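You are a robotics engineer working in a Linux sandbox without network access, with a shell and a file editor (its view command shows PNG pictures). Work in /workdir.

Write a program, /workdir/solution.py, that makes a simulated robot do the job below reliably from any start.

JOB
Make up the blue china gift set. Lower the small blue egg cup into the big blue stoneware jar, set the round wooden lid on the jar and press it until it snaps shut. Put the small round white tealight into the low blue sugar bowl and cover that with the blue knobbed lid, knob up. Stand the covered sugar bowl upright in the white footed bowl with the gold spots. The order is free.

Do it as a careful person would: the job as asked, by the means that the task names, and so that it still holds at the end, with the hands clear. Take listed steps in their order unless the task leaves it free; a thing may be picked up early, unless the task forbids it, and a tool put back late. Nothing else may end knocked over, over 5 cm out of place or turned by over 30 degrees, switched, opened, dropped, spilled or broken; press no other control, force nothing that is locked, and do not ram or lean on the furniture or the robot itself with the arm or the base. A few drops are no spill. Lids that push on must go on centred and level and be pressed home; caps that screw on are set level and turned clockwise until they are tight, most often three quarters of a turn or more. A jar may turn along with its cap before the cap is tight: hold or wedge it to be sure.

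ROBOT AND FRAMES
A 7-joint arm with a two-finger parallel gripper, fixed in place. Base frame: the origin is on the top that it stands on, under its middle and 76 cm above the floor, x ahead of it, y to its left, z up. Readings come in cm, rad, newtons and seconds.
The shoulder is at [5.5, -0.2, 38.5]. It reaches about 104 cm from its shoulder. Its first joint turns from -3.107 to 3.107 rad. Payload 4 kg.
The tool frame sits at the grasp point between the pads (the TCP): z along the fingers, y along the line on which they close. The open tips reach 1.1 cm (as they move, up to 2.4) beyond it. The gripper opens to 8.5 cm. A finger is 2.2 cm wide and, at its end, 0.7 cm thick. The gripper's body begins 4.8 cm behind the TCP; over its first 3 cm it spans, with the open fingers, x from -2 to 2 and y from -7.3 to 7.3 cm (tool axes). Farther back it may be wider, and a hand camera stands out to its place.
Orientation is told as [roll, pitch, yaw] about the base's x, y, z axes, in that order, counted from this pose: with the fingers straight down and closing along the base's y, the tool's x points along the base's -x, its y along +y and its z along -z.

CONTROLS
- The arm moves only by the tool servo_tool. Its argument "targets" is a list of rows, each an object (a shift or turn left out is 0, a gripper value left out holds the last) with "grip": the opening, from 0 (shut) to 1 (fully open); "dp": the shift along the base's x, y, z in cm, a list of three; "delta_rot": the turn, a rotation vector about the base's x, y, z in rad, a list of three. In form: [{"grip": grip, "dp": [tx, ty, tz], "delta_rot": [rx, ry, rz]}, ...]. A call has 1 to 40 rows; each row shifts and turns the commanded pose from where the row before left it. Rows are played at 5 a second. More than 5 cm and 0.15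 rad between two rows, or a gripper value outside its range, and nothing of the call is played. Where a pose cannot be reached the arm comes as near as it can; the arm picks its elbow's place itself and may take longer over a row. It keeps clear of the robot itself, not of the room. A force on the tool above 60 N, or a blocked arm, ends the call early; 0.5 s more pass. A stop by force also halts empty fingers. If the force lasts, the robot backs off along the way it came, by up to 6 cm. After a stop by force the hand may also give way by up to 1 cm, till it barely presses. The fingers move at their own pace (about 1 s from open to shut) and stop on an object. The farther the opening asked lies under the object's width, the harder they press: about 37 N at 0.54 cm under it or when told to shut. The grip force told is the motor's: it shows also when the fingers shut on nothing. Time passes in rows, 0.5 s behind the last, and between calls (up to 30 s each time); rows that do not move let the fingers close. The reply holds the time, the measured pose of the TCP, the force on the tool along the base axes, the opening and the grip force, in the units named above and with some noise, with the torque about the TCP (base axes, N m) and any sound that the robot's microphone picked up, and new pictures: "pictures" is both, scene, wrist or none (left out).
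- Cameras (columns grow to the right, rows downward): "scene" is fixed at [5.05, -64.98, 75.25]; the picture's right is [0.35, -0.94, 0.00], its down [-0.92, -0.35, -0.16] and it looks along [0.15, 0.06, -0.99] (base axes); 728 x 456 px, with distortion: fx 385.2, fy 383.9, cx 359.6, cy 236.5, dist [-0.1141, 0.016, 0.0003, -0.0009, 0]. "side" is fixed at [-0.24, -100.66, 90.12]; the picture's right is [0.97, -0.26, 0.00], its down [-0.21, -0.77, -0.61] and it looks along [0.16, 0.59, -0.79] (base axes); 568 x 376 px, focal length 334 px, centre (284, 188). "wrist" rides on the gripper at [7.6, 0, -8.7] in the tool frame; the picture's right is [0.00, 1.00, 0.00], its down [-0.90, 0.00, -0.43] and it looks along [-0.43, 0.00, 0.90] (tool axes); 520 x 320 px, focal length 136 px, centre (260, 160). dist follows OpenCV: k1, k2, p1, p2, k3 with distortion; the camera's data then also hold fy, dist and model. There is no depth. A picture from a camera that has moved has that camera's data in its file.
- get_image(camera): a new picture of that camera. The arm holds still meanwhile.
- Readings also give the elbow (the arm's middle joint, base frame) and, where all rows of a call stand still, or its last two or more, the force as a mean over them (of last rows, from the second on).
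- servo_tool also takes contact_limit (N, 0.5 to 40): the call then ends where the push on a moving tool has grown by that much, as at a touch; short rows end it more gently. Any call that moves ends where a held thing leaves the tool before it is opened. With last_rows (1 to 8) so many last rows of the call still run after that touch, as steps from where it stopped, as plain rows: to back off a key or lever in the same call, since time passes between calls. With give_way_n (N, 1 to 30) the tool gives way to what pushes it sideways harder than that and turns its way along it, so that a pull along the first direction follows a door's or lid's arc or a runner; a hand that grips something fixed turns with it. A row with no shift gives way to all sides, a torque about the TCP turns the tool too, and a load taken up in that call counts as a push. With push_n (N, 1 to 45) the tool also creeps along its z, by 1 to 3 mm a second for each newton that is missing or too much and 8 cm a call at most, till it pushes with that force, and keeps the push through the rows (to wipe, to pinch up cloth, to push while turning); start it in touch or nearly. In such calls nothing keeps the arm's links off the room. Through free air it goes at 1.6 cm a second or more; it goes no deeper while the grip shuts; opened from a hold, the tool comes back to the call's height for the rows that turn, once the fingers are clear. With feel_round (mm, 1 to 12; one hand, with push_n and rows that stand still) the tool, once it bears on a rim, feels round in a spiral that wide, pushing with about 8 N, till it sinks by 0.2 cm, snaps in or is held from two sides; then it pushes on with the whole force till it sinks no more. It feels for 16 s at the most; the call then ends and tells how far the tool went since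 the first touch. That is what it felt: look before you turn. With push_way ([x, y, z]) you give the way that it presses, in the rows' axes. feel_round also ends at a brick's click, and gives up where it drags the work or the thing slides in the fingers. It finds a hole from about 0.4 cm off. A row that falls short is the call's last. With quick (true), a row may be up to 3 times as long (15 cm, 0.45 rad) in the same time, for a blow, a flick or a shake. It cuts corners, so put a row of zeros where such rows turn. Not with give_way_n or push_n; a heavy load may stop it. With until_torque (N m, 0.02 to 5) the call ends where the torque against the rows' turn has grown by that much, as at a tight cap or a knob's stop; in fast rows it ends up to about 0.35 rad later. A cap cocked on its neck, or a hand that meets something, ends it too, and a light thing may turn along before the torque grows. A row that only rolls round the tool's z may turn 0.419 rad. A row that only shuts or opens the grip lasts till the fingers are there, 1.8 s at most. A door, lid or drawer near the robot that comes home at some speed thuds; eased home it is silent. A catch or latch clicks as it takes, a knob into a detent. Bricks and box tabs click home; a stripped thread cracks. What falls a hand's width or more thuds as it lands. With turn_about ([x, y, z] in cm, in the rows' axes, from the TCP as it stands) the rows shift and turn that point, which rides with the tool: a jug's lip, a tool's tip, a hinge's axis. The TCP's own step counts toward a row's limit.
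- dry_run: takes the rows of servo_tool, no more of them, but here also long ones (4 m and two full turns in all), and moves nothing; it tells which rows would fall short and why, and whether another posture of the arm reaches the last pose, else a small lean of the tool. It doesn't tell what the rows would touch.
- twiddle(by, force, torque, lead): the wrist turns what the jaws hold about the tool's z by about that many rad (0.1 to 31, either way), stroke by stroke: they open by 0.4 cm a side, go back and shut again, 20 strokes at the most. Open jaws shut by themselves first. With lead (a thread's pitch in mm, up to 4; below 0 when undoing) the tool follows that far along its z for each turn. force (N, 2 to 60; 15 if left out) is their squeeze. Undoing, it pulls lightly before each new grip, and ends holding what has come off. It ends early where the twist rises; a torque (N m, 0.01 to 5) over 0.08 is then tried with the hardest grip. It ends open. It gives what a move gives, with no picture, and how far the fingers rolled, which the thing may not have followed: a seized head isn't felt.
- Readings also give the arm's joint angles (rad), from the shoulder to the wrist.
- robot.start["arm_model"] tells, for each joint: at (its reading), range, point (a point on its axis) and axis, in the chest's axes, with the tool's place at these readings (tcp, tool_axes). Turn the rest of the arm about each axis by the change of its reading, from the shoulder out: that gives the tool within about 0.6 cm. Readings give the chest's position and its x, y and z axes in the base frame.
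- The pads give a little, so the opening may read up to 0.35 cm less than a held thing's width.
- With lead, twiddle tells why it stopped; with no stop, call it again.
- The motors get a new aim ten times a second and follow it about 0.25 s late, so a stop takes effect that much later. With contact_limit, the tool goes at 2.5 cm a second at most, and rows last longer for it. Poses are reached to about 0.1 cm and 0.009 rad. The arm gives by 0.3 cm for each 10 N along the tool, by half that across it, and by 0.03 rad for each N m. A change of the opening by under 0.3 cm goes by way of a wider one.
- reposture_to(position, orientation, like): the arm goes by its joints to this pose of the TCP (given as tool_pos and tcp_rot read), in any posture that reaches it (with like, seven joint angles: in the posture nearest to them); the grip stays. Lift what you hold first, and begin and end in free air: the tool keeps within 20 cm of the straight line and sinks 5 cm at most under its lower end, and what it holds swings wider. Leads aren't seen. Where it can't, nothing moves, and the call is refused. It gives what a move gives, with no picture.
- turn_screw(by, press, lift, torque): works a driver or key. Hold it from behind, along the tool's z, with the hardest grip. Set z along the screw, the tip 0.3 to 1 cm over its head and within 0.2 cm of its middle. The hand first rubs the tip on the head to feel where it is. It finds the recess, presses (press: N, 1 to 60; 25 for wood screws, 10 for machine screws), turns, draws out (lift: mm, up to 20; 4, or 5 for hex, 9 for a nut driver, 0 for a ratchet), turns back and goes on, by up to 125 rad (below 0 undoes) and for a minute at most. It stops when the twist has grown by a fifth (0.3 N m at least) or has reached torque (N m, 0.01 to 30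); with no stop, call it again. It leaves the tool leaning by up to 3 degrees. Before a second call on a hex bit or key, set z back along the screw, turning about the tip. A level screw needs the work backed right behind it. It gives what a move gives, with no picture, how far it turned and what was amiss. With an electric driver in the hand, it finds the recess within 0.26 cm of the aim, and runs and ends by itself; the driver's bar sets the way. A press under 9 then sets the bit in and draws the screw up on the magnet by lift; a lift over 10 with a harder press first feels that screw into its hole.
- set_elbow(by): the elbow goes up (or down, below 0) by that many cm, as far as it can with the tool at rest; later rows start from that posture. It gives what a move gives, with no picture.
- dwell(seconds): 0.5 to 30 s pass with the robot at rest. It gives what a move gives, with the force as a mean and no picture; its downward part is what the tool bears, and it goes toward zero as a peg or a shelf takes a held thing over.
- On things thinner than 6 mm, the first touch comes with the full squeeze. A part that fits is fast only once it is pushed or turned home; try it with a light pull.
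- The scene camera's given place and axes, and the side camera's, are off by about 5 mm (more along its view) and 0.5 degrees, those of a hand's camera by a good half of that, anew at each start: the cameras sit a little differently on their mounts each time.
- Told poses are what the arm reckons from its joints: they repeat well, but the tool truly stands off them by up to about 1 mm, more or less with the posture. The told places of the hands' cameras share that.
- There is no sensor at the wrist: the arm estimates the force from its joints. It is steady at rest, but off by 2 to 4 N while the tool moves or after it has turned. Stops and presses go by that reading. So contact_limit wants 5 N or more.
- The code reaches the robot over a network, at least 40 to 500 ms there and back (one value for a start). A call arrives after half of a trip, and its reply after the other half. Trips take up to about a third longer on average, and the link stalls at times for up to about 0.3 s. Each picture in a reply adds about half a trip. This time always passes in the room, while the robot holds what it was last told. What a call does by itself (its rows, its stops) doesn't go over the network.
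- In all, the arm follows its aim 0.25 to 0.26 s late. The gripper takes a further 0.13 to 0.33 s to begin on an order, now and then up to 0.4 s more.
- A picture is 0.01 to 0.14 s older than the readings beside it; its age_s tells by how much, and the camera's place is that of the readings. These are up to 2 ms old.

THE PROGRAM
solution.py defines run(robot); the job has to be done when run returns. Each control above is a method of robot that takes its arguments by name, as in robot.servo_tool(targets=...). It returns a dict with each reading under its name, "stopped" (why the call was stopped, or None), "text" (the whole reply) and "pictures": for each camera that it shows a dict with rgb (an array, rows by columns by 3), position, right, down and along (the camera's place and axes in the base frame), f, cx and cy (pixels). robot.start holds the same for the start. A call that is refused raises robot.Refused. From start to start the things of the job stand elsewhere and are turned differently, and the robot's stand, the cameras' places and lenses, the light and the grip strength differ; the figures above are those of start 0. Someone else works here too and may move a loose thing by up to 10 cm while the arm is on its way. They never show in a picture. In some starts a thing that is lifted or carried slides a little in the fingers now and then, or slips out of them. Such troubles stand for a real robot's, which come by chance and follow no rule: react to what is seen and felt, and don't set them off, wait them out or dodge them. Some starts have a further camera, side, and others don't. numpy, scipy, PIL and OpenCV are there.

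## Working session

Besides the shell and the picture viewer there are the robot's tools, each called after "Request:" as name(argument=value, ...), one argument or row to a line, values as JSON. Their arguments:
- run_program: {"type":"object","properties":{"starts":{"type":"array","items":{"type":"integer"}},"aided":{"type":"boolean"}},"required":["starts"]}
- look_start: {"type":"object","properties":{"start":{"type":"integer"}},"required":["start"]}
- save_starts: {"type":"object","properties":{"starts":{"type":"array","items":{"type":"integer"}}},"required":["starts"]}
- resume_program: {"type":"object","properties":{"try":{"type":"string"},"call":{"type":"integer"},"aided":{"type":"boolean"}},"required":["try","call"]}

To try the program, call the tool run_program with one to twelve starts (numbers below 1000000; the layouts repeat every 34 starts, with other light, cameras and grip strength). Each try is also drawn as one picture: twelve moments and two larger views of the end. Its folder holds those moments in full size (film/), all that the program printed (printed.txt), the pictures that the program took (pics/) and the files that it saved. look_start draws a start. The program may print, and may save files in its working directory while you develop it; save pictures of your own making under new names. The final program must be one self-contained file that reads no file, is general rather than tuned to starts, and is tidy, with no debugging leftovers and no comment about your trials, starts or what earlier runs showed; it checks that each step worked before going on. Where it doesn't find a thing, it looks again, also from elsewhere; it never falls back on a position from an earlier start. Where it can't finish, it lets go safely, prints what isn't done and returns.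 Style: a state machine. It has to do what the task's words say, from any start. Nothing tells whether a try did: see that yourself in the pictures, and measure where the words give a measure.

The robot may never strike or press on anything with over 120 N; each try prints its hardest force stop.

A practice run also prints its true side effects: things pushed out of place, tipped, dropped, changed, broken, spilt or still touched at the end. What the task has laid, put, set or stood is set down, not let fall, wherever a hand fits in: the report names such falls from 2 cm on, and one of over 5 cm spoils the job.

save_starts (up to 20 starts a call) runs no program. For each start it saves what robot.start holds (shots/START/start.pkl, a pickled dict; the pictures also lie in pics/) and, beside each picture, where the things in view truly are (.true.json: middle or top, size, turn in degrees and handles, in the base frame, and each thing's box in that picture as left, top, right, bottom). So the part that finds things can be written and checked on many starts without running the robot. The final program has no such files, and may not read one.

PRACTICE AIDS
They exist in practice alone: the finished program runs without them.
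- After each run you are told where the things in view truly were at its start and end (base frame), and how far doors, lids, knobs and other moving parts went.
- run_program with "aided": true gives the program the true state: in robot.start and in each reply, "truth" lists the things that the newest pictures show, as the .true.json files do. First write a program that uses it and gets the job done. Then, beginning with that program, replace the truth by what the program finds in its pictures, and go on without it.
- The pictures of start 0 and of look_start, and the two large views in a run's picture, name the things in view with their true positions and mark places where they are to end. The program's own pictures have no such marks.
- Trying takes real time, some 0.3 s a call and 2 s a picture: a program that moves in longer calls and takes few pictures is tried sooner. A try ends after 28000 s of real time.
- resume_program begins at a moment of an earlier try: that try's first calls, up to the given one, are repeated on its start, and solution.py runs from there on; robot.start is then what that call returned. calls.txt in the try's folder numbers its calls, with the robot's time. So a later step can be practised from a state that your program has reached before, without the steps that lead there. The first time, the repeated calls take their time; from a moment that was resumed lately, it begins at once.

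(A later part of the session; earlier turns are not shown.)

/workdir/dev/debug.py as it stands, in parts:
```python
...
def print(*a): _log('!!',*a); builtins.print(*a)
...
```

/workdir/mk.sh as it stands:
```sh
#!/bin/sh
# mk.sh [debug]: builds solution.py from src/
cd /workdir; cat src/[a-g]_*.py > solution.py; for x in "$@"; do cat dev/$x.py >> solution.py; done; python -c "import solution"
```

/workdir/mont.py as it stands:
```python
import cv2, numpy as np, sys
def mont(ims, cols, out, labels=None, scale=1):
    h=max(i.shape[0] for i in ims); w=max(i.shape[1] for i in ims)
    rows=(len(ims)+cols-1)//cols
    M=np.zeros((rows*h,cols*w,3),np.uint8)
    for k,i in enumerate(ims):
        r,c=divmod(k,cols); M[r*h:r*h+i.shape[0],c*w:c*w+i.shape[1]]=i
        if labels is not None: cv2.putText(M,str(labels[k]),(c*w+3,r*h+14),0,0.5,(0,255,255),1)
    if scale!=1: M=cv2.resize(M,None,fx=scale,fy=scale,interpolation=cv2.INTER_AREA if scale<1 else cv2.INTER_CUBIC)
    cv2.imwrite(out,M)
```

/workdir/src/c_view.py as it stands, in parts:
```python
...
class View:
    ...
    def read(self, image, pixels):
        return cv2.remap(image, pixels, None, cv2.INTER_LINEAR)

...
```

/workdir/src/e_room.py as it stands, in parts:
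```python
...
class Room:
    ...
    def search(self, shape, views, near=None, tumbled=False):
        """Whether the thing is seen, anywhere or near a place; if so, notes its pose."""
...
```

Request:
run_program(
  starts=[2,4,7,13,14,18,23,26,31,62],
  aided=true,
)

```text
start 2: the program ran to its end; ended at 168 s after 83 calls; force stops 0; side effects: none; picture: runs/030_start2/film.png
truly, at the start (base frame, cm): blue egg cup middle [26.8, 11.8, 3.1], turned 174.0 degrees; stoneware jar middle [36.8, -28.5, 6.1], turned -143.0 degrees; tealight middle [53.2, -38.1, 0.9], turned -43.0 degrees; sugar bowl middle [70.4, -34.6, 3.3], turned 130.0 degrees; sugar bowl lid middle [51.3, -21.3, 1.8], turned -159.0 degrees; footed bowl middle [55.5, -52.3, 3.4], turned 135.0 degrees; lid middle [38.9, -10.6, 1.4], turned 135.0 degrees
truly, at the end (base frame, cm): blue egg cup middle [26.8, 11.8, 3.1], turned 174.0 degrees; stoneware jar middle [36.8, -28.5, 6.1], turned -143.0 degrees; tealight middle [53.2, -38.1, 0.9], turned -43.0 degrees; sugar bowl middle [70.4, -34.6, 3.3], turned 130.0 degrees; sugar bowl lid middle [51.3, -21.3, 1.8], turned -159.0 degrees; footed bowl middle [55.5, -52.3, 3.4], turned 135.0 degrees; lid middle [36.9, -28.5, 12.7], turned 137.0 degrees; driftwood lamp middle [22.4, -20.9, 4.3], turned 43.0 degrees; towel tassel middle [17.4, -31.7, 2.2]; woven basket middle [18.3, -42.2, 8.7], turned 135.0 degrees; fringed towel middle [18.6, -41.5, 2.0], its own corners [[18.8, -50.0, 2.3], [10.0, -41.4, 1.6], [9.5, -42.0, 3.7], [18.4, -50.3, 3.3]], 26% lying open; towel tassel middle [12.1, -35.4, 2.2]; round wooden tray middle [18.0, -41.5, 1.1], turned 135.0 degrees; plastic wrap middle [29.4, -52.4, 3.8];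 towel tassel middle [10.9, -36.6, 2.2]; espresso cup middle [30.3, -51.7, 3.7], turned 135.0 degrees
truly, parts that move: purse flap turns from 0 (shut) to 165 (open) degrees: 165 at the start, 165 to 165 on the way, 165 at the end; lamp switch slides from 0 (shut) to 7 (open) mm: 0 at the start, 0 to 0 on the way, 0 at the end
The gift set is made up.

start 4: the program ran to its end; ended at 168 s after 83 calls; force stops 0; side effects: none; picture: runs/030_start4/film.png
truly, at the start (base frame, cm): blue egg cup middle [8.5, 24.5, 3.1], turned -162.0 degrees; stoneware jar middle [50.1, 8.6, 6.1], turned -86.0 degrees; tealight middle [66.0, 3.8, 0.9], turned 0.0 degrees; sugar bowl middle [70.4, 20.2, 3.3], turned -131.0 degrees; sugar bowl lid middle [50.6, 23.0, 1.8], turned -122.0 degrees; footed bowl middle [76.3, 2.2, 3.4], turned 180.0 degrees; woven basket middle [42.8, -16.9, 8.7], turned -180.0 degrees; driftwood lamp middle [30.7, 1.1, 4.3], turned 88.0 degrees; towel tassel middle [34.7, -10.2, 2.2]; plastic wrap middle [57.9, -16.3, 3.8]; fringed towel middle [42.5, -16.2, 2.0], its own corners [[48.6, -22.1, 2.3], [36.3, -22.2, 1.6], [36.4, -22.9, 3.7], [48.6, -22.5, 3.3]], 26% lying open; towel tassel middle [34.2, -11.4, 1.8]; towel tassel middle [33.7, -13.1, 2.0]; espresso cup middle [57.9, -15.2, 3.7], turned 180.0 degrees; towel tassel middle [33.6, -14.6, 2.2]; round wooden tray middle [42.0, -16.7, 1.1], turned 180.0 degrees
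truly, at the end (base frame, cm): blue egg cup middle [8.5, 24.5, 3.1], turned -162.0 degrees; stoneware jar middle [50.1, 8.6, 6.1], turned -86.0 degrees; tealight middle [66.0, 3.8, 0.9], turned 0.0 degrees; sugar bowl middle [70.4, 20.2, 3.3], turned -131.0 degrees; sugar bowl lid middle [50.6, 23.0, 1.8], turned -122.0 degrees; footed bowl middle [76.3, 2.2, 3.4], turned 180.0 degrees; lid middle [50.2, 8.6, 12.7], turned 180.0 degrees; driftwood lamp middle [30.7, 1.1, 4.3], turned 88.0 degrees; towel tassel middle [34.7, -10.2, 2.2]; woven basket middle [42.8, -16.9, 8.7], turned -180.0 degrees; towel tassel middle [34.2, -11.4, 1.8]; towel tassel middle [33.7, -13.1, 2.0]; fringed towel middle [42.5, -16.2, 2.0], its own corners [[48.6, -22.1, 2.3], [36.3, -22.2, 1.6], [36.4, -22.9, 3.7], [48.6, -22.5, 3.3]], 26% lying open; towel tassel middle [33.6, -14.6, 2.2]; plastic wrap middle [57.9, -16.3, 3.8]; round wooden tray middle [42.0, -16.7, 1.1], turned 180.0 degrees
truly, parts that move: purse flap turns from 0 (shut) to 165 (open) degrees: 165 at the start, 165 to 165 on the way, 165 at the end; lamp switch slides from 0 (shut) to 7 (open) mm: 0 at the start, 0 to 0 on the way, 0 at the end
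The gift set is made up.

start 7: the program ran to its end; ended at 191 s after 83 calls; force stops 0; side effects: none; picture: runs/030_start7/film.png
truly, at the start (base frame, cm): blue egg cup middle [16.4, 20.5, 3.1], turned -14.0 degrees; stoneware jar middle [49.8, 1.8, 6.1], turned 83.0 degrees; tealight middle [65.7, 1.7, 0.9], turned -73.0 degrees; sugar bowl middle [80.9, 26.4, 3.3], turned -174.0 degrees; sugar bowl lid middle [47.6, 24.1, 1.8], turned 52.0 degrees; footed bowl middle [76.3, 2.2, 3.4], turned 180.0 degrees; woven basket middle [42.8, -16.9, 8.7], turned -180.0 degrees; plastic wrap middle [57.9, -16.3, 3.8]; espresso cup middle [57.9, -15.2, 3.7], turned 180.0 degrees; square saucer middle [57.8, -16.3, 0.7], turned -178.0 degrees; fringed towel middle [42.5, -16.2, 2.0], its own corners [[48.6, -22.1, 2.3], [36.3, -22.2, 1.6], [36.4, -22.9, 3.7], [48.6, -22.5, 3.3]], 26% lying open; round wooden tray middle [42.0, -16.7, 1.1], turned 180.0 degrees; towel tassel middle [34.7, -10.2, 2.2]; towel tassel middle [34.2, -11.4, 1.8]; towel tassel middle [33.7, -13.1, 2.0]; towel tassel middle [33.6, -14.6, 2.2]
truly, at the end (base frame, cm): blue egg cup middle [16.4, 20.5, 3.1], turned -14.0 degrees; stoneware jar middle [49.8, 1.8, 6.1], turned 83.0 degrees; tealight middle [65.7, 1.7, 0.9], turned -73.0 degrees; sugar bowl middle [80.9, 26.4, 3.3], turned -174.0 degrees; sugar bowl lid middle [47.6, 24.1, 1.8], turned 52.0 degrees; footed bowl middle [76.3, 2.2, 3.4], turned 180.0 degrees; lid middle [49.8, 1.8, 12.7], turned 179.0 degrees; driftwood lamp middle [30.7, 1.1, 4.3], turned 88.0 degrees; woven basket middle [42.8, -16.9, 8.7], turned -180.0 degrees; towel tassel middle [34.7, -10.2, 2.2]; towel tassel middle [34.2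, -11.4, 1.8]; towel tassel middle [33.7, -13.1, 2.0]; fringed towel middle [42.5, -16.2, 2.0], its own corners [[48.6, -22.1, 2.3], [36.3, -22.2, 1.6], [36.4, -22.9, 3.7], [48.6, -22.5, 3.3]], 26% lying open; towel tassel middle [33.6, -14.6, 2.2]; plastic wrap middle [57.9, -16.3, 3.8]; round wooden tray middle [42.0, -16.7, 1.1], turned 180.0 degrees
truly, parts that move: lamp switch slides from 0 (shut) to 7 (open) mm: 0 at the start, 0 to 0 on the way, 0 at the end
The gift set is made up.

start 13: the program ran to its end; ended at 179 s after 93 calls; force stops 0; side effects: none; picture: runs/030_start13/film.png
truly, at the start (base frame, cm): blue egg cup middle [23.9, 27.1, 3.1], turned 59.0 degrees; stoneware jar middle [51.4, 9.8, 6.1], turned 87.0 degrees; tealight middle [65.4, 11.4, 0.9], turned -52.0 degrees; sugar bowl middle [78.8, 25.6, 3.3], turned 89.0 degrees; sugar bowl lid middle [62.6, 25.3, 1.8], turned -136.0 degrees; footed bowl middle [76.3, 2.2, 3.4], turned 180.0 degrees; woven basket middle [42.8, -16.9, 8.7], turned -180.0 degrees; plastic wrap middle [57.9, -16.3, 3.8]; fringed towel middle [42.5, -16.2, 2.0], its own corners [[48.6, -22.1, 2.3], [36.3, -22.2, 1.6], [36.4, -22.9, 3.7], [48.6, -22.5, 3.3]], 26% lying open; towel tassel middle [34.7, -10.2, 2.2]; espresso cup middle [57.9, -15.2, 3.7], turned 180.0 degrees; towel tassel middle [33.6, -14.6, 2.2]; towel tassel middle [33.7, -13.1, 2.0]; towel tassel middle [34.2, -11.4, 1.8]; towel tassel middle [33.6, -16.5, 2.2]; round wooden tray middle [42.0, -16.7, 1.1], turned 180.0 degrees
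truly, at the end (base frame, cm): blue egg cup middle [23.9, 27.1, 3.1], turned 59.0 degrees; stoneware jar middle [51.4, 9.8, 6.1], turned 87.0 degrees; tealight middle [65.4, 11.4, 0.9], turned -52.0 degrees; sugar bowl middle [78.8, 25.6, 3.3], turned 89.0 degrees; sugar bowl lid middle [62.6, 25.3, 1.8], turned -136.0 degrees; footed bowl middle [76.3, 2.2, 3.4], turned 180.0 degrees; lid middle [51.4, 9.8, 12.7], turned -176.0 degrees; driftwood lamp middle [30.7, 1.1, 4.3], turned 88.0 degrees; woven basket middle [42.8, -16.9, 8.7], turned -180.0 degrees; towel tassel middle [34.7, -10.2, 2.2]; towel tassel middle [34.2, -11.4, 1.8]; towel tassel middle [33.7, -13.1, 2.0]; fringed towel middle [42.5, -16.2, 2.0], its own corners [[48.6, -22.1, 2.3], [36.3, -22.2, 1.6], [36.4, -22.9, 3.7], [48.6, -22.5, 3.3]], 26% lying open; plastic wrap middle [57.9, -16.3, 3.8]; towel tassel middle [33.6, -14.6, 2.2]; round wooden tray middle [42.0, -16.7, 1.1], turned 180.0 degrees
truly, parts that move: lamp switch slides from 0 (shut) to 7 (open) mm: 0 at the start, 0 to 0 on the way, 0 at the end; purse flap turns from 0 (shut) to 165 (open) degrees: 165 at the start, 165 to 165 on the way, 165 at the end
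The gift set is made up.

start 14: the program ran to its end; ended at 161 s after 82 calls; force stops 0; side effects: none; picture: runs/030_start14/film.png
truly, at the start (base frame, cm): blue egg cup middle [28.6, 7.1, 3.1], turned 78.0 degrees; stoneware jar middle [35.1, -30.5, 6.1], turned 131.0 degrees; tealight middle [50.6, -36.2, 0.9], turned -29.0 degrees; sugar bowl middle [56.9, -28.9, 3.3], turned -151.0 degrees; sugar bowl lid middle [49.4, -19.1, 1.8], turned -71.0 degrees; footed bowl middle [55.5, -52.3, 3.4], turned 135.0 degrees; lid middle [38.9, -10.6, 1.4], turned 135.0 degrees
truly, at the end (base frame, cm): blue egg cup middle [28.6, 7.1, 3.1], turned 78.0 degrees; stoneware jar middle [35.1, -30.5, 6.1], turned 131.0 degrees; tealight middle [50.6, -36.2, 0.9], turned -29.0 degrees; sugar bowl middle [56.9, -28.9, 3.3], turned -151.0 degrees; sugar bowl lid middle [49.4, -19.1, 1.8], turned -71.0 degrees; footed bowl middle [55.5, -52.3, 3.4], turned 135.0 degrees; lid middle [35.2, -30.5, 12.7], turned 135.0 degrees; driftwood lamp middle [22.4, -20.9, 4.3], turned 43.0 degrees; woven basket middle [18.3, -42.2, 8.7], turned 135.0 degrees; fringed towel middle [18.6, -41.5, 2.0], its own corners [[18.8, -50.0, 2.3], [10.0, -41.4, 1.6], [9.5, -42.0, 3.7], [18.4, -50.3, 3.3]], 26% lying open; towel tassel middle [12.1, -35.4, 2.2]; round wooden tray middle [18.0, -41.5, 1.1], turned 135.0 degrees; plastic wrap middle [29.4, -52.4, 3.8]; towel tassel middle [10.9, -36.6, 2.2]; espresso cup middle [30.3, -51.7, 3.7], turned 135.0 degrees; towel tassel middle [9.9, -37.8, 2.1]
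truly, parts that move: lamp switch slides from 0 (shut) to 7 (open) mm: 0 at the start, 0 to 0 on the way, 0 at the end; purse flap turns from 0 (shut) to 165 (open) degrees: 165 at the start, 165 to 165 on the way, 165 at the end
The gift set is made up.

start 18: the program ran to its end; ended at 180 s after 93 calls; force stops 0; side effects: none; picture: runs/030_start18/film.png
truly, at the start (base frame, cm): blue egg cup middle [23.6, 21.8, 3.1], turned -117.0 degrees; stoneware jar middle [44.4, 2.7, 6.1], turned 0.0 degrees; tealight middle [63.1, -3.4, 0.9], turned 122.0 degrees; sugar bowl middle [68.1, 22.8, 3.3], turned -85.0 degrees; sugar bowl lid middle [51.3, 17.5, 1.8], turned -141.0 degrees; footed bowl middle [76.3, 2.2, 3.4], turned 180.0 degrees; lid middle [35.0, 20.0, 1.4], turned 180.0 degrees
truly, at the end (base frame, cm): blue egg cup middle [23.6, 21.8, 3.1], turned -117.0 degrees; stoneware jar middle [44.4, 2.7, 6.1], turned 0.0 degrees; tealight middle [63.1, -3.4, 0.9], turned 122.0 degrees; sugar bowl middle [68.1, 22.8, 3.3], turned -85.0 degrees; sugar bowl lid middle [51.3, 17.5, 1.8], turned -141.0 degrees; footed bowl middle [76.3, 2.2, 3.4], turned 180.0 degrees; lid middle [44.4, 2.7, 12.6], turned 180.0 degrees; driftwood lamp middle [30.7, 1.1, 4.3], turned 88.0 degrees; woven basket middle [42.8, -16.9, 8.7], turned -180.0 degrees; towel tassel middle [34.7, -10.2, 2.2]; towel tassel middle [34.2, -11.4, 1.8]; towel tassel middle [33.7, -13.1, 2.0]; fringed towel middle [42.5, -16.2, 2.0], its own corners [[48.6, -22.1, 2.3], [36.3, -22.2, 1.6], [36.4, -22.9, 3.7], [48.6, -22.5, 3.3]], 26% lying open; towel tassel middle [33.6, -14.6, 2.2]; plastic wrap middle [57.9, -16.3, 3.8]; towel tassel middle [33.6, -16.5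, 2.2]
truly, parts that move: lamp switch slides from 0 (shut) to 7 (open) mm: 0 at the start, 0 to 0 on the way, 0 at the end; purse flap turns from 0 (shut) to 165 (open) degrees: 165 at the start, 165 to 165 on the way, 165 at the end
The gift set is made up.

start 23: the program ran to its end; ended at 181 s after 84 calls; force stops 0; side effects: none; picture: runs/030_start23/film.png
truly, at the start (base frame, cm): blue egg cup middle [29.7, 7.8, 3.1], turned -133.0 degrees; stoneware jar middle [43.7, -39.9, 6.1], turned -99.0 degrees; tealight middle [52.3, -31.7, 0.9], turned -44.0 degrees; sugar bowl middle [79.8, -43.6, 3.3], turned 135.0 degrees; sugar bowl lid middle [47.9, -20.8, 1.8], turned 17.0 degrees; footed bowl middle [55.5, -52.3, 3.4], turned 135.0 degrees; woven basket middle [18.3, -42.2, 8.7], turned 135.0 degrees; fringed towel middle [18.6, -41.5, 2.0], its own corners [[18.8, -50.0, 2.3], [10.0, -41.4, 1.6], [9.5, -42.0, 3.7], [18.4, -50.3, 3.3]], 26% lying open; towel tassel middle [12.1, -35.4, 2.2]; towel tassel middle [10.9, -36.6, 2.2]; towel tassel middle [9.9, -37.8, 2.1]; towel tassel middle [13.5, -34.1, 2.2]; round wooden tray middle [18.0, -41.5, 1.1], turned 135.0 degrees; towel tassel middle [14.6, -33.1, 2.0]; plastic wrap middle [29.4, -52.4, 3.8]; towel tassel middle [8.9, -39.4, 1.8]
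truly, at the end (base frame, cm): blue egg cup middle [29.7, 7.8, 3.1], turned -133.0 degrees; stoneware jar middle [43.7, -39.9, 6.1], turned -99.0 degrees; tealight middle [52.3, -31.7, 0.9], turned -44.0 degrees; sugar bowl middle [79.8, -43.6, 3.3], turned 135.0 degrees; sugar bowl lid middle [47.9, -20.8, 1.8], turned 17.0 degrees; footed bowl middle [55.5, -52.3, 3.4], turned 135.0 degrees; lid middle [43.7, -39.9, 12.6], turned 135.0 degrees; woven basket middle [18.3, -42.2, 8.7], turned 135.0 degrees; plastic wrap middle [29.4, -52.4, 3.8]; espresso cup middle [30.3, -51.7, 3.7], turned 135.0 degrees; driftwood lamp middle [22.4, -20.9, 4.3], turned 43.0 degrees; fringed towel middle [18.6, -41.5, 2.0], its own corners [[18.8, -50.0, 2.3], [10.0, -41.4, 1.6], [9.5, -42.0, 3.7], [18.4, -50.3, 3.3]], 26% lying open; square saucer middle [29.4, -52.4, 0.7], turned 137.0 degrees; round wooden tray middle [18.0, -41.5, 1.1], turned 135.0 degrees; towel tassel middle [10.9, -36.6, 2.2]; towel tassel middle [9.9, -37.8, 2.1]
truly, parts that move: lamp switch slides from 0 (shut) to 7 (open) mm: 0 at the start, 0 to 0 on the way, 0 at the end
The gift set is made up.

start 26: the program ran to its end; ended at 205 s after 91 calls; force stops 0; side effects: none; picture: runs/030_start26/film.png
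truly, at the start (base frame, cm): blue egg cup middle [17.2, 23.9, 3.1], turned -155.0 degrees; stoneware jar middle [47.7, 4.0, 6.1], turned -13.0 degrees; tealight middle [59.5, 1.2, 0.9], turned -172.0 degrees; sugar bowl middle [72.5, 24.4, 3.3], turned -6.0 degrees; sugar bowl lid middle [48.6, 17.1, 1.8], turned 80.0 degrees; footed bowl middle [76.3, 2.3, 3.4], turned -180.0 degrees; woven basket middle [42.8, -16.9, 8.7], turned -180.0 degrees; plastic wrap middle [57.9, -16.3, 3.8]; lamp switch middle [33.6, 1.9, 4.7], slid to 0.0 (shut 0.0, open 0.7); espresso cup middle [57.9, -15.1, 3.7], turned -180.0 degrees; fringed towel middle [42.5, -16.1, 2.0], its own corners [[48.6, -22.0, 2.3], [36.3, -22.2, 1.6], [36.4, -22.9, 3.7], [48.6, -22.5, 3.3]], 26% lying open; towel tassel middle [34.7, -10.1, 2.2]; towel tassel middle [34.2, -11.3, 1.8]; round wooden tray middle [42.0, -16.6, 1.1], turned 180.0 degrees; driftwood lamp middle [30.6, 1.1, 4.3], turned 88.0 degrees; towel tassel middle [33.7, -13.1, 2.0]
truly, at the end (base frame, cm): blue egg cup middle [17.2, 23.9, 3.1], turned -155.0 degrees; stoneware jar middle [47.7, 4.0, 6.1], turned -13.0 degrees; tealight middle [59.5, 1.2, 0.9], turned -172.0 degrees; sugar bowl middle [72.5, 24.4, 3.3], turned -6.0 degrees; sugar bowl lid middle [48.6, 17.1, 1.8], turned 80.0 degrees; footed bowl middle [76.3, 2.3, 3.4], turned -180.0 degrees; lid middle [47.7, 4.0, 12.7], turned -179.0 degrees; lamp switch middle [33.6, 1.9, 4.7], slid to 0.0 (shut 0.0, open 0.7); driftwood lamp middle [30.6, 1.1, 4.3], turned 88.0 degrees; woven basket middle [42.8, -16.9, 8.7], turned -180.0 degrees; towel tassel middle [34.7, -10.1, 2.2]; towel tassel middle [34.2, -11.3, 1.8]; towel tassel middle [33.7, -13.1, 2.0];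 fringed towel middle [42.5, -16.1, 2.0], its own corners [[48.6, -22.0, 2.3], [36.3, -22.2, 1.6], [36.4, -22.9, 3.7], [48.6, -22.5, 3.3]], 26% lying open; towel tassel middle [33.6, -14.6, 2.2]; plastic wrap middle [57.9, -16.3, 3.8]
truly, parts that move: lamp switch slides from 0 (shut) to 7 (open) mm: 0 at the start, 0 to 0 on the way, 0 at the end; purse flap turns from 0 (shut) to 165 (open) degrees: 165 at the start, 165 to 165 on the way, 165 at the end
The gift set is made up.

start 31: the program ran to its end; ended at 170 s after 83 calls; force stops 0; side effects: none; picture: runs/030_start31/film.png
truly, at the start (base frame, cm): blue egg cup middle [13.8, 23.7, 3.1], turned -128.0 degrees; stoneware jar middle [46.9, 5.7, 6.1], turned -79.0 degrees; tealight middle [61.3, 6.6, 0.9], turned -129.0 degrees; sugar bowl middle [62.0, 18.9, 3.3], turned -63.0 degrees; sugar bowl lid middle [49.0, 22.1, 1.8], turned -55.0 degrees; footed bowl middle [76.3, 2.2, 3.4], turned 180.0 degrees; lid middle [35.0, 20.0, 1.4], turned 180.0 degrees
truly, at the end (base frame, cm): blue egg cup middle [13.8, 23.7, 3.1], turned -128.0 degrees; stoneware jar middle [46.9, 5.7, 6.1], turned -79.0 degrees; tealight middle [61.3, 6.6, 0.9], turned -129.0 degrees; sugar bowl middle [62.0, 18.9, 3.3], turned -63.0 degrees; sugar bowl lid middle [49.0, 22.1, 1.8], turned -55.0 degrees; footed bowl middle [76.3, 2.2, 3.4], turned 180.0 degrees; lid middle [46.9, 5.7, 12.6], turned -180.0 degrees; driftwood lamp middle [30.7, 1.1, 4.3], turned 88.0 degrees; towel tassel middle [34.7, -10.2, 2.2]; woven basket middle [42.8, -16.9, 8.7], turned -180.0 degrees; towel tassel middle [34.2, -11.4, 1.8]; towel tassel middle [33.7, -13.1, 2.0]; towel tassel middle [33.6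, -14.6, 2.2]; fringed towel middle [42.5, -16.2, 2.0], its own corners [[48.6, -22.1, 2.3], [36.3, -22.2, 1.6], [36.4, -22.9, 3.7], [48.6, -22.5, 3.3]], 26% lying open; towel tassel middle [33.6, -16.5, 2.2]; plastic wrap middle [57.9, -16.3, 3.8]
truly, parts that move: lamp switch slides from 0 (shut) to 7 (open) mm: 0 at the start, 0 to 0 on the way, 0 at the end; purse flap turns from 0 (shut) to 165 (open) degrees: 165 at the start, 165 to 165 on the way, 165 at the end
The gift set is made up.

start 62: the program ran to its end; ended at 195 s after 94 calls; force stops 0; side effects: none; picture: runs/030_start62/film.png
truly, at the start (base frame, cm): blue egg cup middle [5.0, 25.7, 3.1], turned 95.0 degrees; stoneware jar middle [49.7, 8.2, 6.1], turned 146.0 degrees; tealight middle [57.5, -5.4, 0.9], turned 127.0 degrees; sugar bowl middle [71.8, 22.9, 3.3], turned 89.0 degrees; sugar bowl lid middle [55.8, 24.3, 1.8], turned -25.0 degrees; footed bowl middle [76.3, 2.2, 3.4], turned 180.0 degrees; woven basket middle [42.8, -16.9, 8.7], turned -180.0 degrees; lid middle [35.0, 20.0, 1.4], turned 180.0 degrees; plastic wrap middle [57.9, -16.3, 3.8]; driftwood lamp middle [30.7, 1.1, 4.3], turned 88.0 degrees; espresso cup middle [57.9, -15.2, 3.7], turned 180.0 degrees
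truly, at the end (base frame, cm): blue egg cup middle [5.0, 25.7, 3.1], turned 95.0 degrees; stoneware jar middle [49.7, 8.2, 6.1], turned 146.0 degrees; tealight middle [57.5, -5.4, 0.9], turned 127.0 degrees; sugar bowl middle [71.8, 22.9, 3.3], turned 89.0 degrees; sugar bowl lid middle [55.8, 24.3, 1.8], turned -25.0 degrees; footed bowl middle [76.3, 2.2, 3.4], turned 180.0 degrees; lid middle [49.7, 8.1, 12.7], turned -177.0 degrees; driftwood lamp middle [30.7, 1.1, 4.3], turned 88.0 degrees; towel tassel middle [34.7, -10.2, 2.2]; woven basket middle [42.8, -16.9, 8.7], turned -180.0 degrees; towel tassel middle [34.2, -11.4, 1.8]; towel tassel middle [33.7, -13.1, 2.0]; towel tassel middle [33.6, -14.6, 2.2]; fringed towel middle [42.5, -16.2, 2.0], its own corners [[48.6, -22.1, 2.3], [36.3, -22.2, 1.6], [36.4, -22.9, 3.7], [48.6, -22.5, 3.3]], 26% lying open; towel tassel middle [33.6, -16.5, 2.2]; plastic wrap middle [57.9, -16.3, 3.8]
truly, parts that move: parcel scale tare button slides from 0 (shut) to 2 (open) mm: -0 at the start, -0 to -0 on the way, -0 at the end; purse flap turns from 0 (shut) to 165 (open) degrees: 165 at the start, 165 to 165 on the way, 165 at the end; lamp switch slides from 0 (shut) to 7 (open) mm: 0 at the start, 0 to 0 on the way, 0 at the end
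The gift set is made up.
```

```bash
cd /workdir && ./mk.sh && python - <<'EOF'
import glob,re
for d in sorted(glob.glob('runs/030*')):
    L=open(d+'/log.txt').read(); L=L[L.index('== CENTRE'):].split('\n'); out=[]
    for l in L:
        if l.startswith('=='): out.append(l.split()[1])
        elif l.startswith('   confirm'): out.append('(%s/%s)'%(re.search(r'tilt (\S+)',l).group(1),l.split()[-1]))
        elif 'heard' in l: out.append(l[l.index('heard')+8:-1])
    print(d[5:],' '.join(out))
EOF
python - <<'EOF'
import cv2,sys; sys.path.insert(0,'/workdir')
from mont import mont
ims=[];labs=[]
for s,ns in ((63,(27,38,45)),(73,(29,42,49)),(68,(98,109,115))):
    for n in ns: ims.append(cv2.imread('/workdir/runs/027_start%d/pics/%03d_wrist.png'%(s,n))); labs.append('%d:%d'%(s,n))
mont(ims,3,'/workdir/v/a.png',labs,.8)
EOF
for s in 63 73; do sed -n 22,36p runs/027_start$s/calls.txt | tr '\n' ';'; echo; done
```

```text
030_start13 CENTRE (0.7/0) CENTRE (0.8/0) 'snap' CENTRE (1.0/0) PRESS CHECK (0.9/0) CHOOSE FINISH
030_start14 CENTRE (0.9/0) CENTRE (1.0/0) PRESS 'snap' CHECK (1.0/0) CHOOSE FINISH
030_start18 CENTRE (0.5/0) CENTRE (7.7/7) 'snap' CENTRE (1.0/0) PRESS CHECK (1.3/0) CHOOSE FINISH
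030_start2 CENTRE (0.5/0) CENTRE (0.5/0) PRESS 'snap' CHECK (0.6/0) CHOOSE FINISH
030_start23 CENTRE (0.6/0) CENTRE (0.6/0) PRESS 'snap' CHECK (1.2/0) CHOOSE FINISH
030_start26 CENTRE (0.5/0) CENTRE (1.1/0) PRESS 'snap' CHECK (1.0/0) CHOOSE FINISH
030_start31 CENTRE (0.5/0) CENTRE (0.8/0) PRESS 'snap' CHECK (1.0/0) CHOOSE FINISH
030_start4 CENTRE (1.2/0) CENTRE (0.8/0) PRESS 'snap' CHECK (0.4/0) CHOOSE FINISH
030_start62 CENTRE (0.0/0) CENTRE (6.9/7) 'snap' CENTRE (0.4/0) PRESS CHECK (0.7/0) CHOOSE FINISH
030_start7 CENTRE (0.2/0) CENTRE (0.7/0) PRESS 'snap' CHECK (0.8/0) CHOOSE FINISH
22 58.6 s get_image;23 58.9 s get_image;24 59.3 s get_image;25 64.7 s servo_tool;26 66.6 s servo_tool;27 67.6 s servo_tool;28 71.1 s servo_tool;29 72.9 s reposture_to;30 74.3 s servo_tool;31 74.6 s get_image;32 76.3 s servo_tool;33 76.5 s get_image;34 78.4 s servo_tool;35 78.7 s get_image;36 81.0 s servo_tool;
22 71.7 s get_image;23 72.4 s get_image;24 73.3 s get_image;25 79.6 s servo_tool;26 81.7 s servo_tool;27 82.9 s servo_tool;28 86.7 s servo_tool;29 90.9 s reposture_to;30 92.8 s servo_tool;31 93.3 s get_image;32 95.9 s servo_tool;33 96.4 s get_image;34 99.4 s servo_tool;35 99.9 s get_image;36 103.2 s servo_tool;
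```

View /workdir/v/a.png

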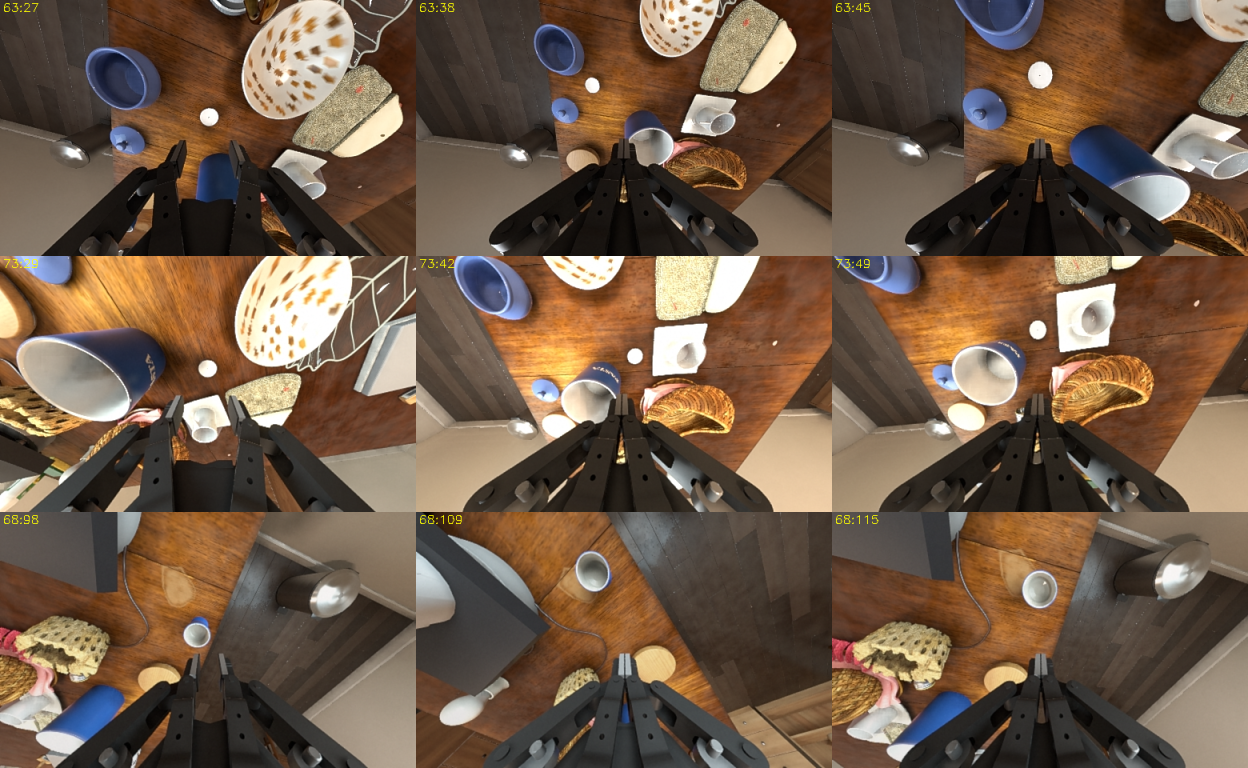

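```bash
cd /workdir && ./mk.sh && awk 'length>100' solution.py | wc -l && wc -l solution.py && grep -n "truth\|pickle\|open(\|_log" solution.py; cp -r src bak/src_031; cp solution.py bak/solution_031.py; python -m pyflakes solution.py 2>&1 | head
```

```text
0
1793 solution.py
python3.13: No module named pyflakes
```

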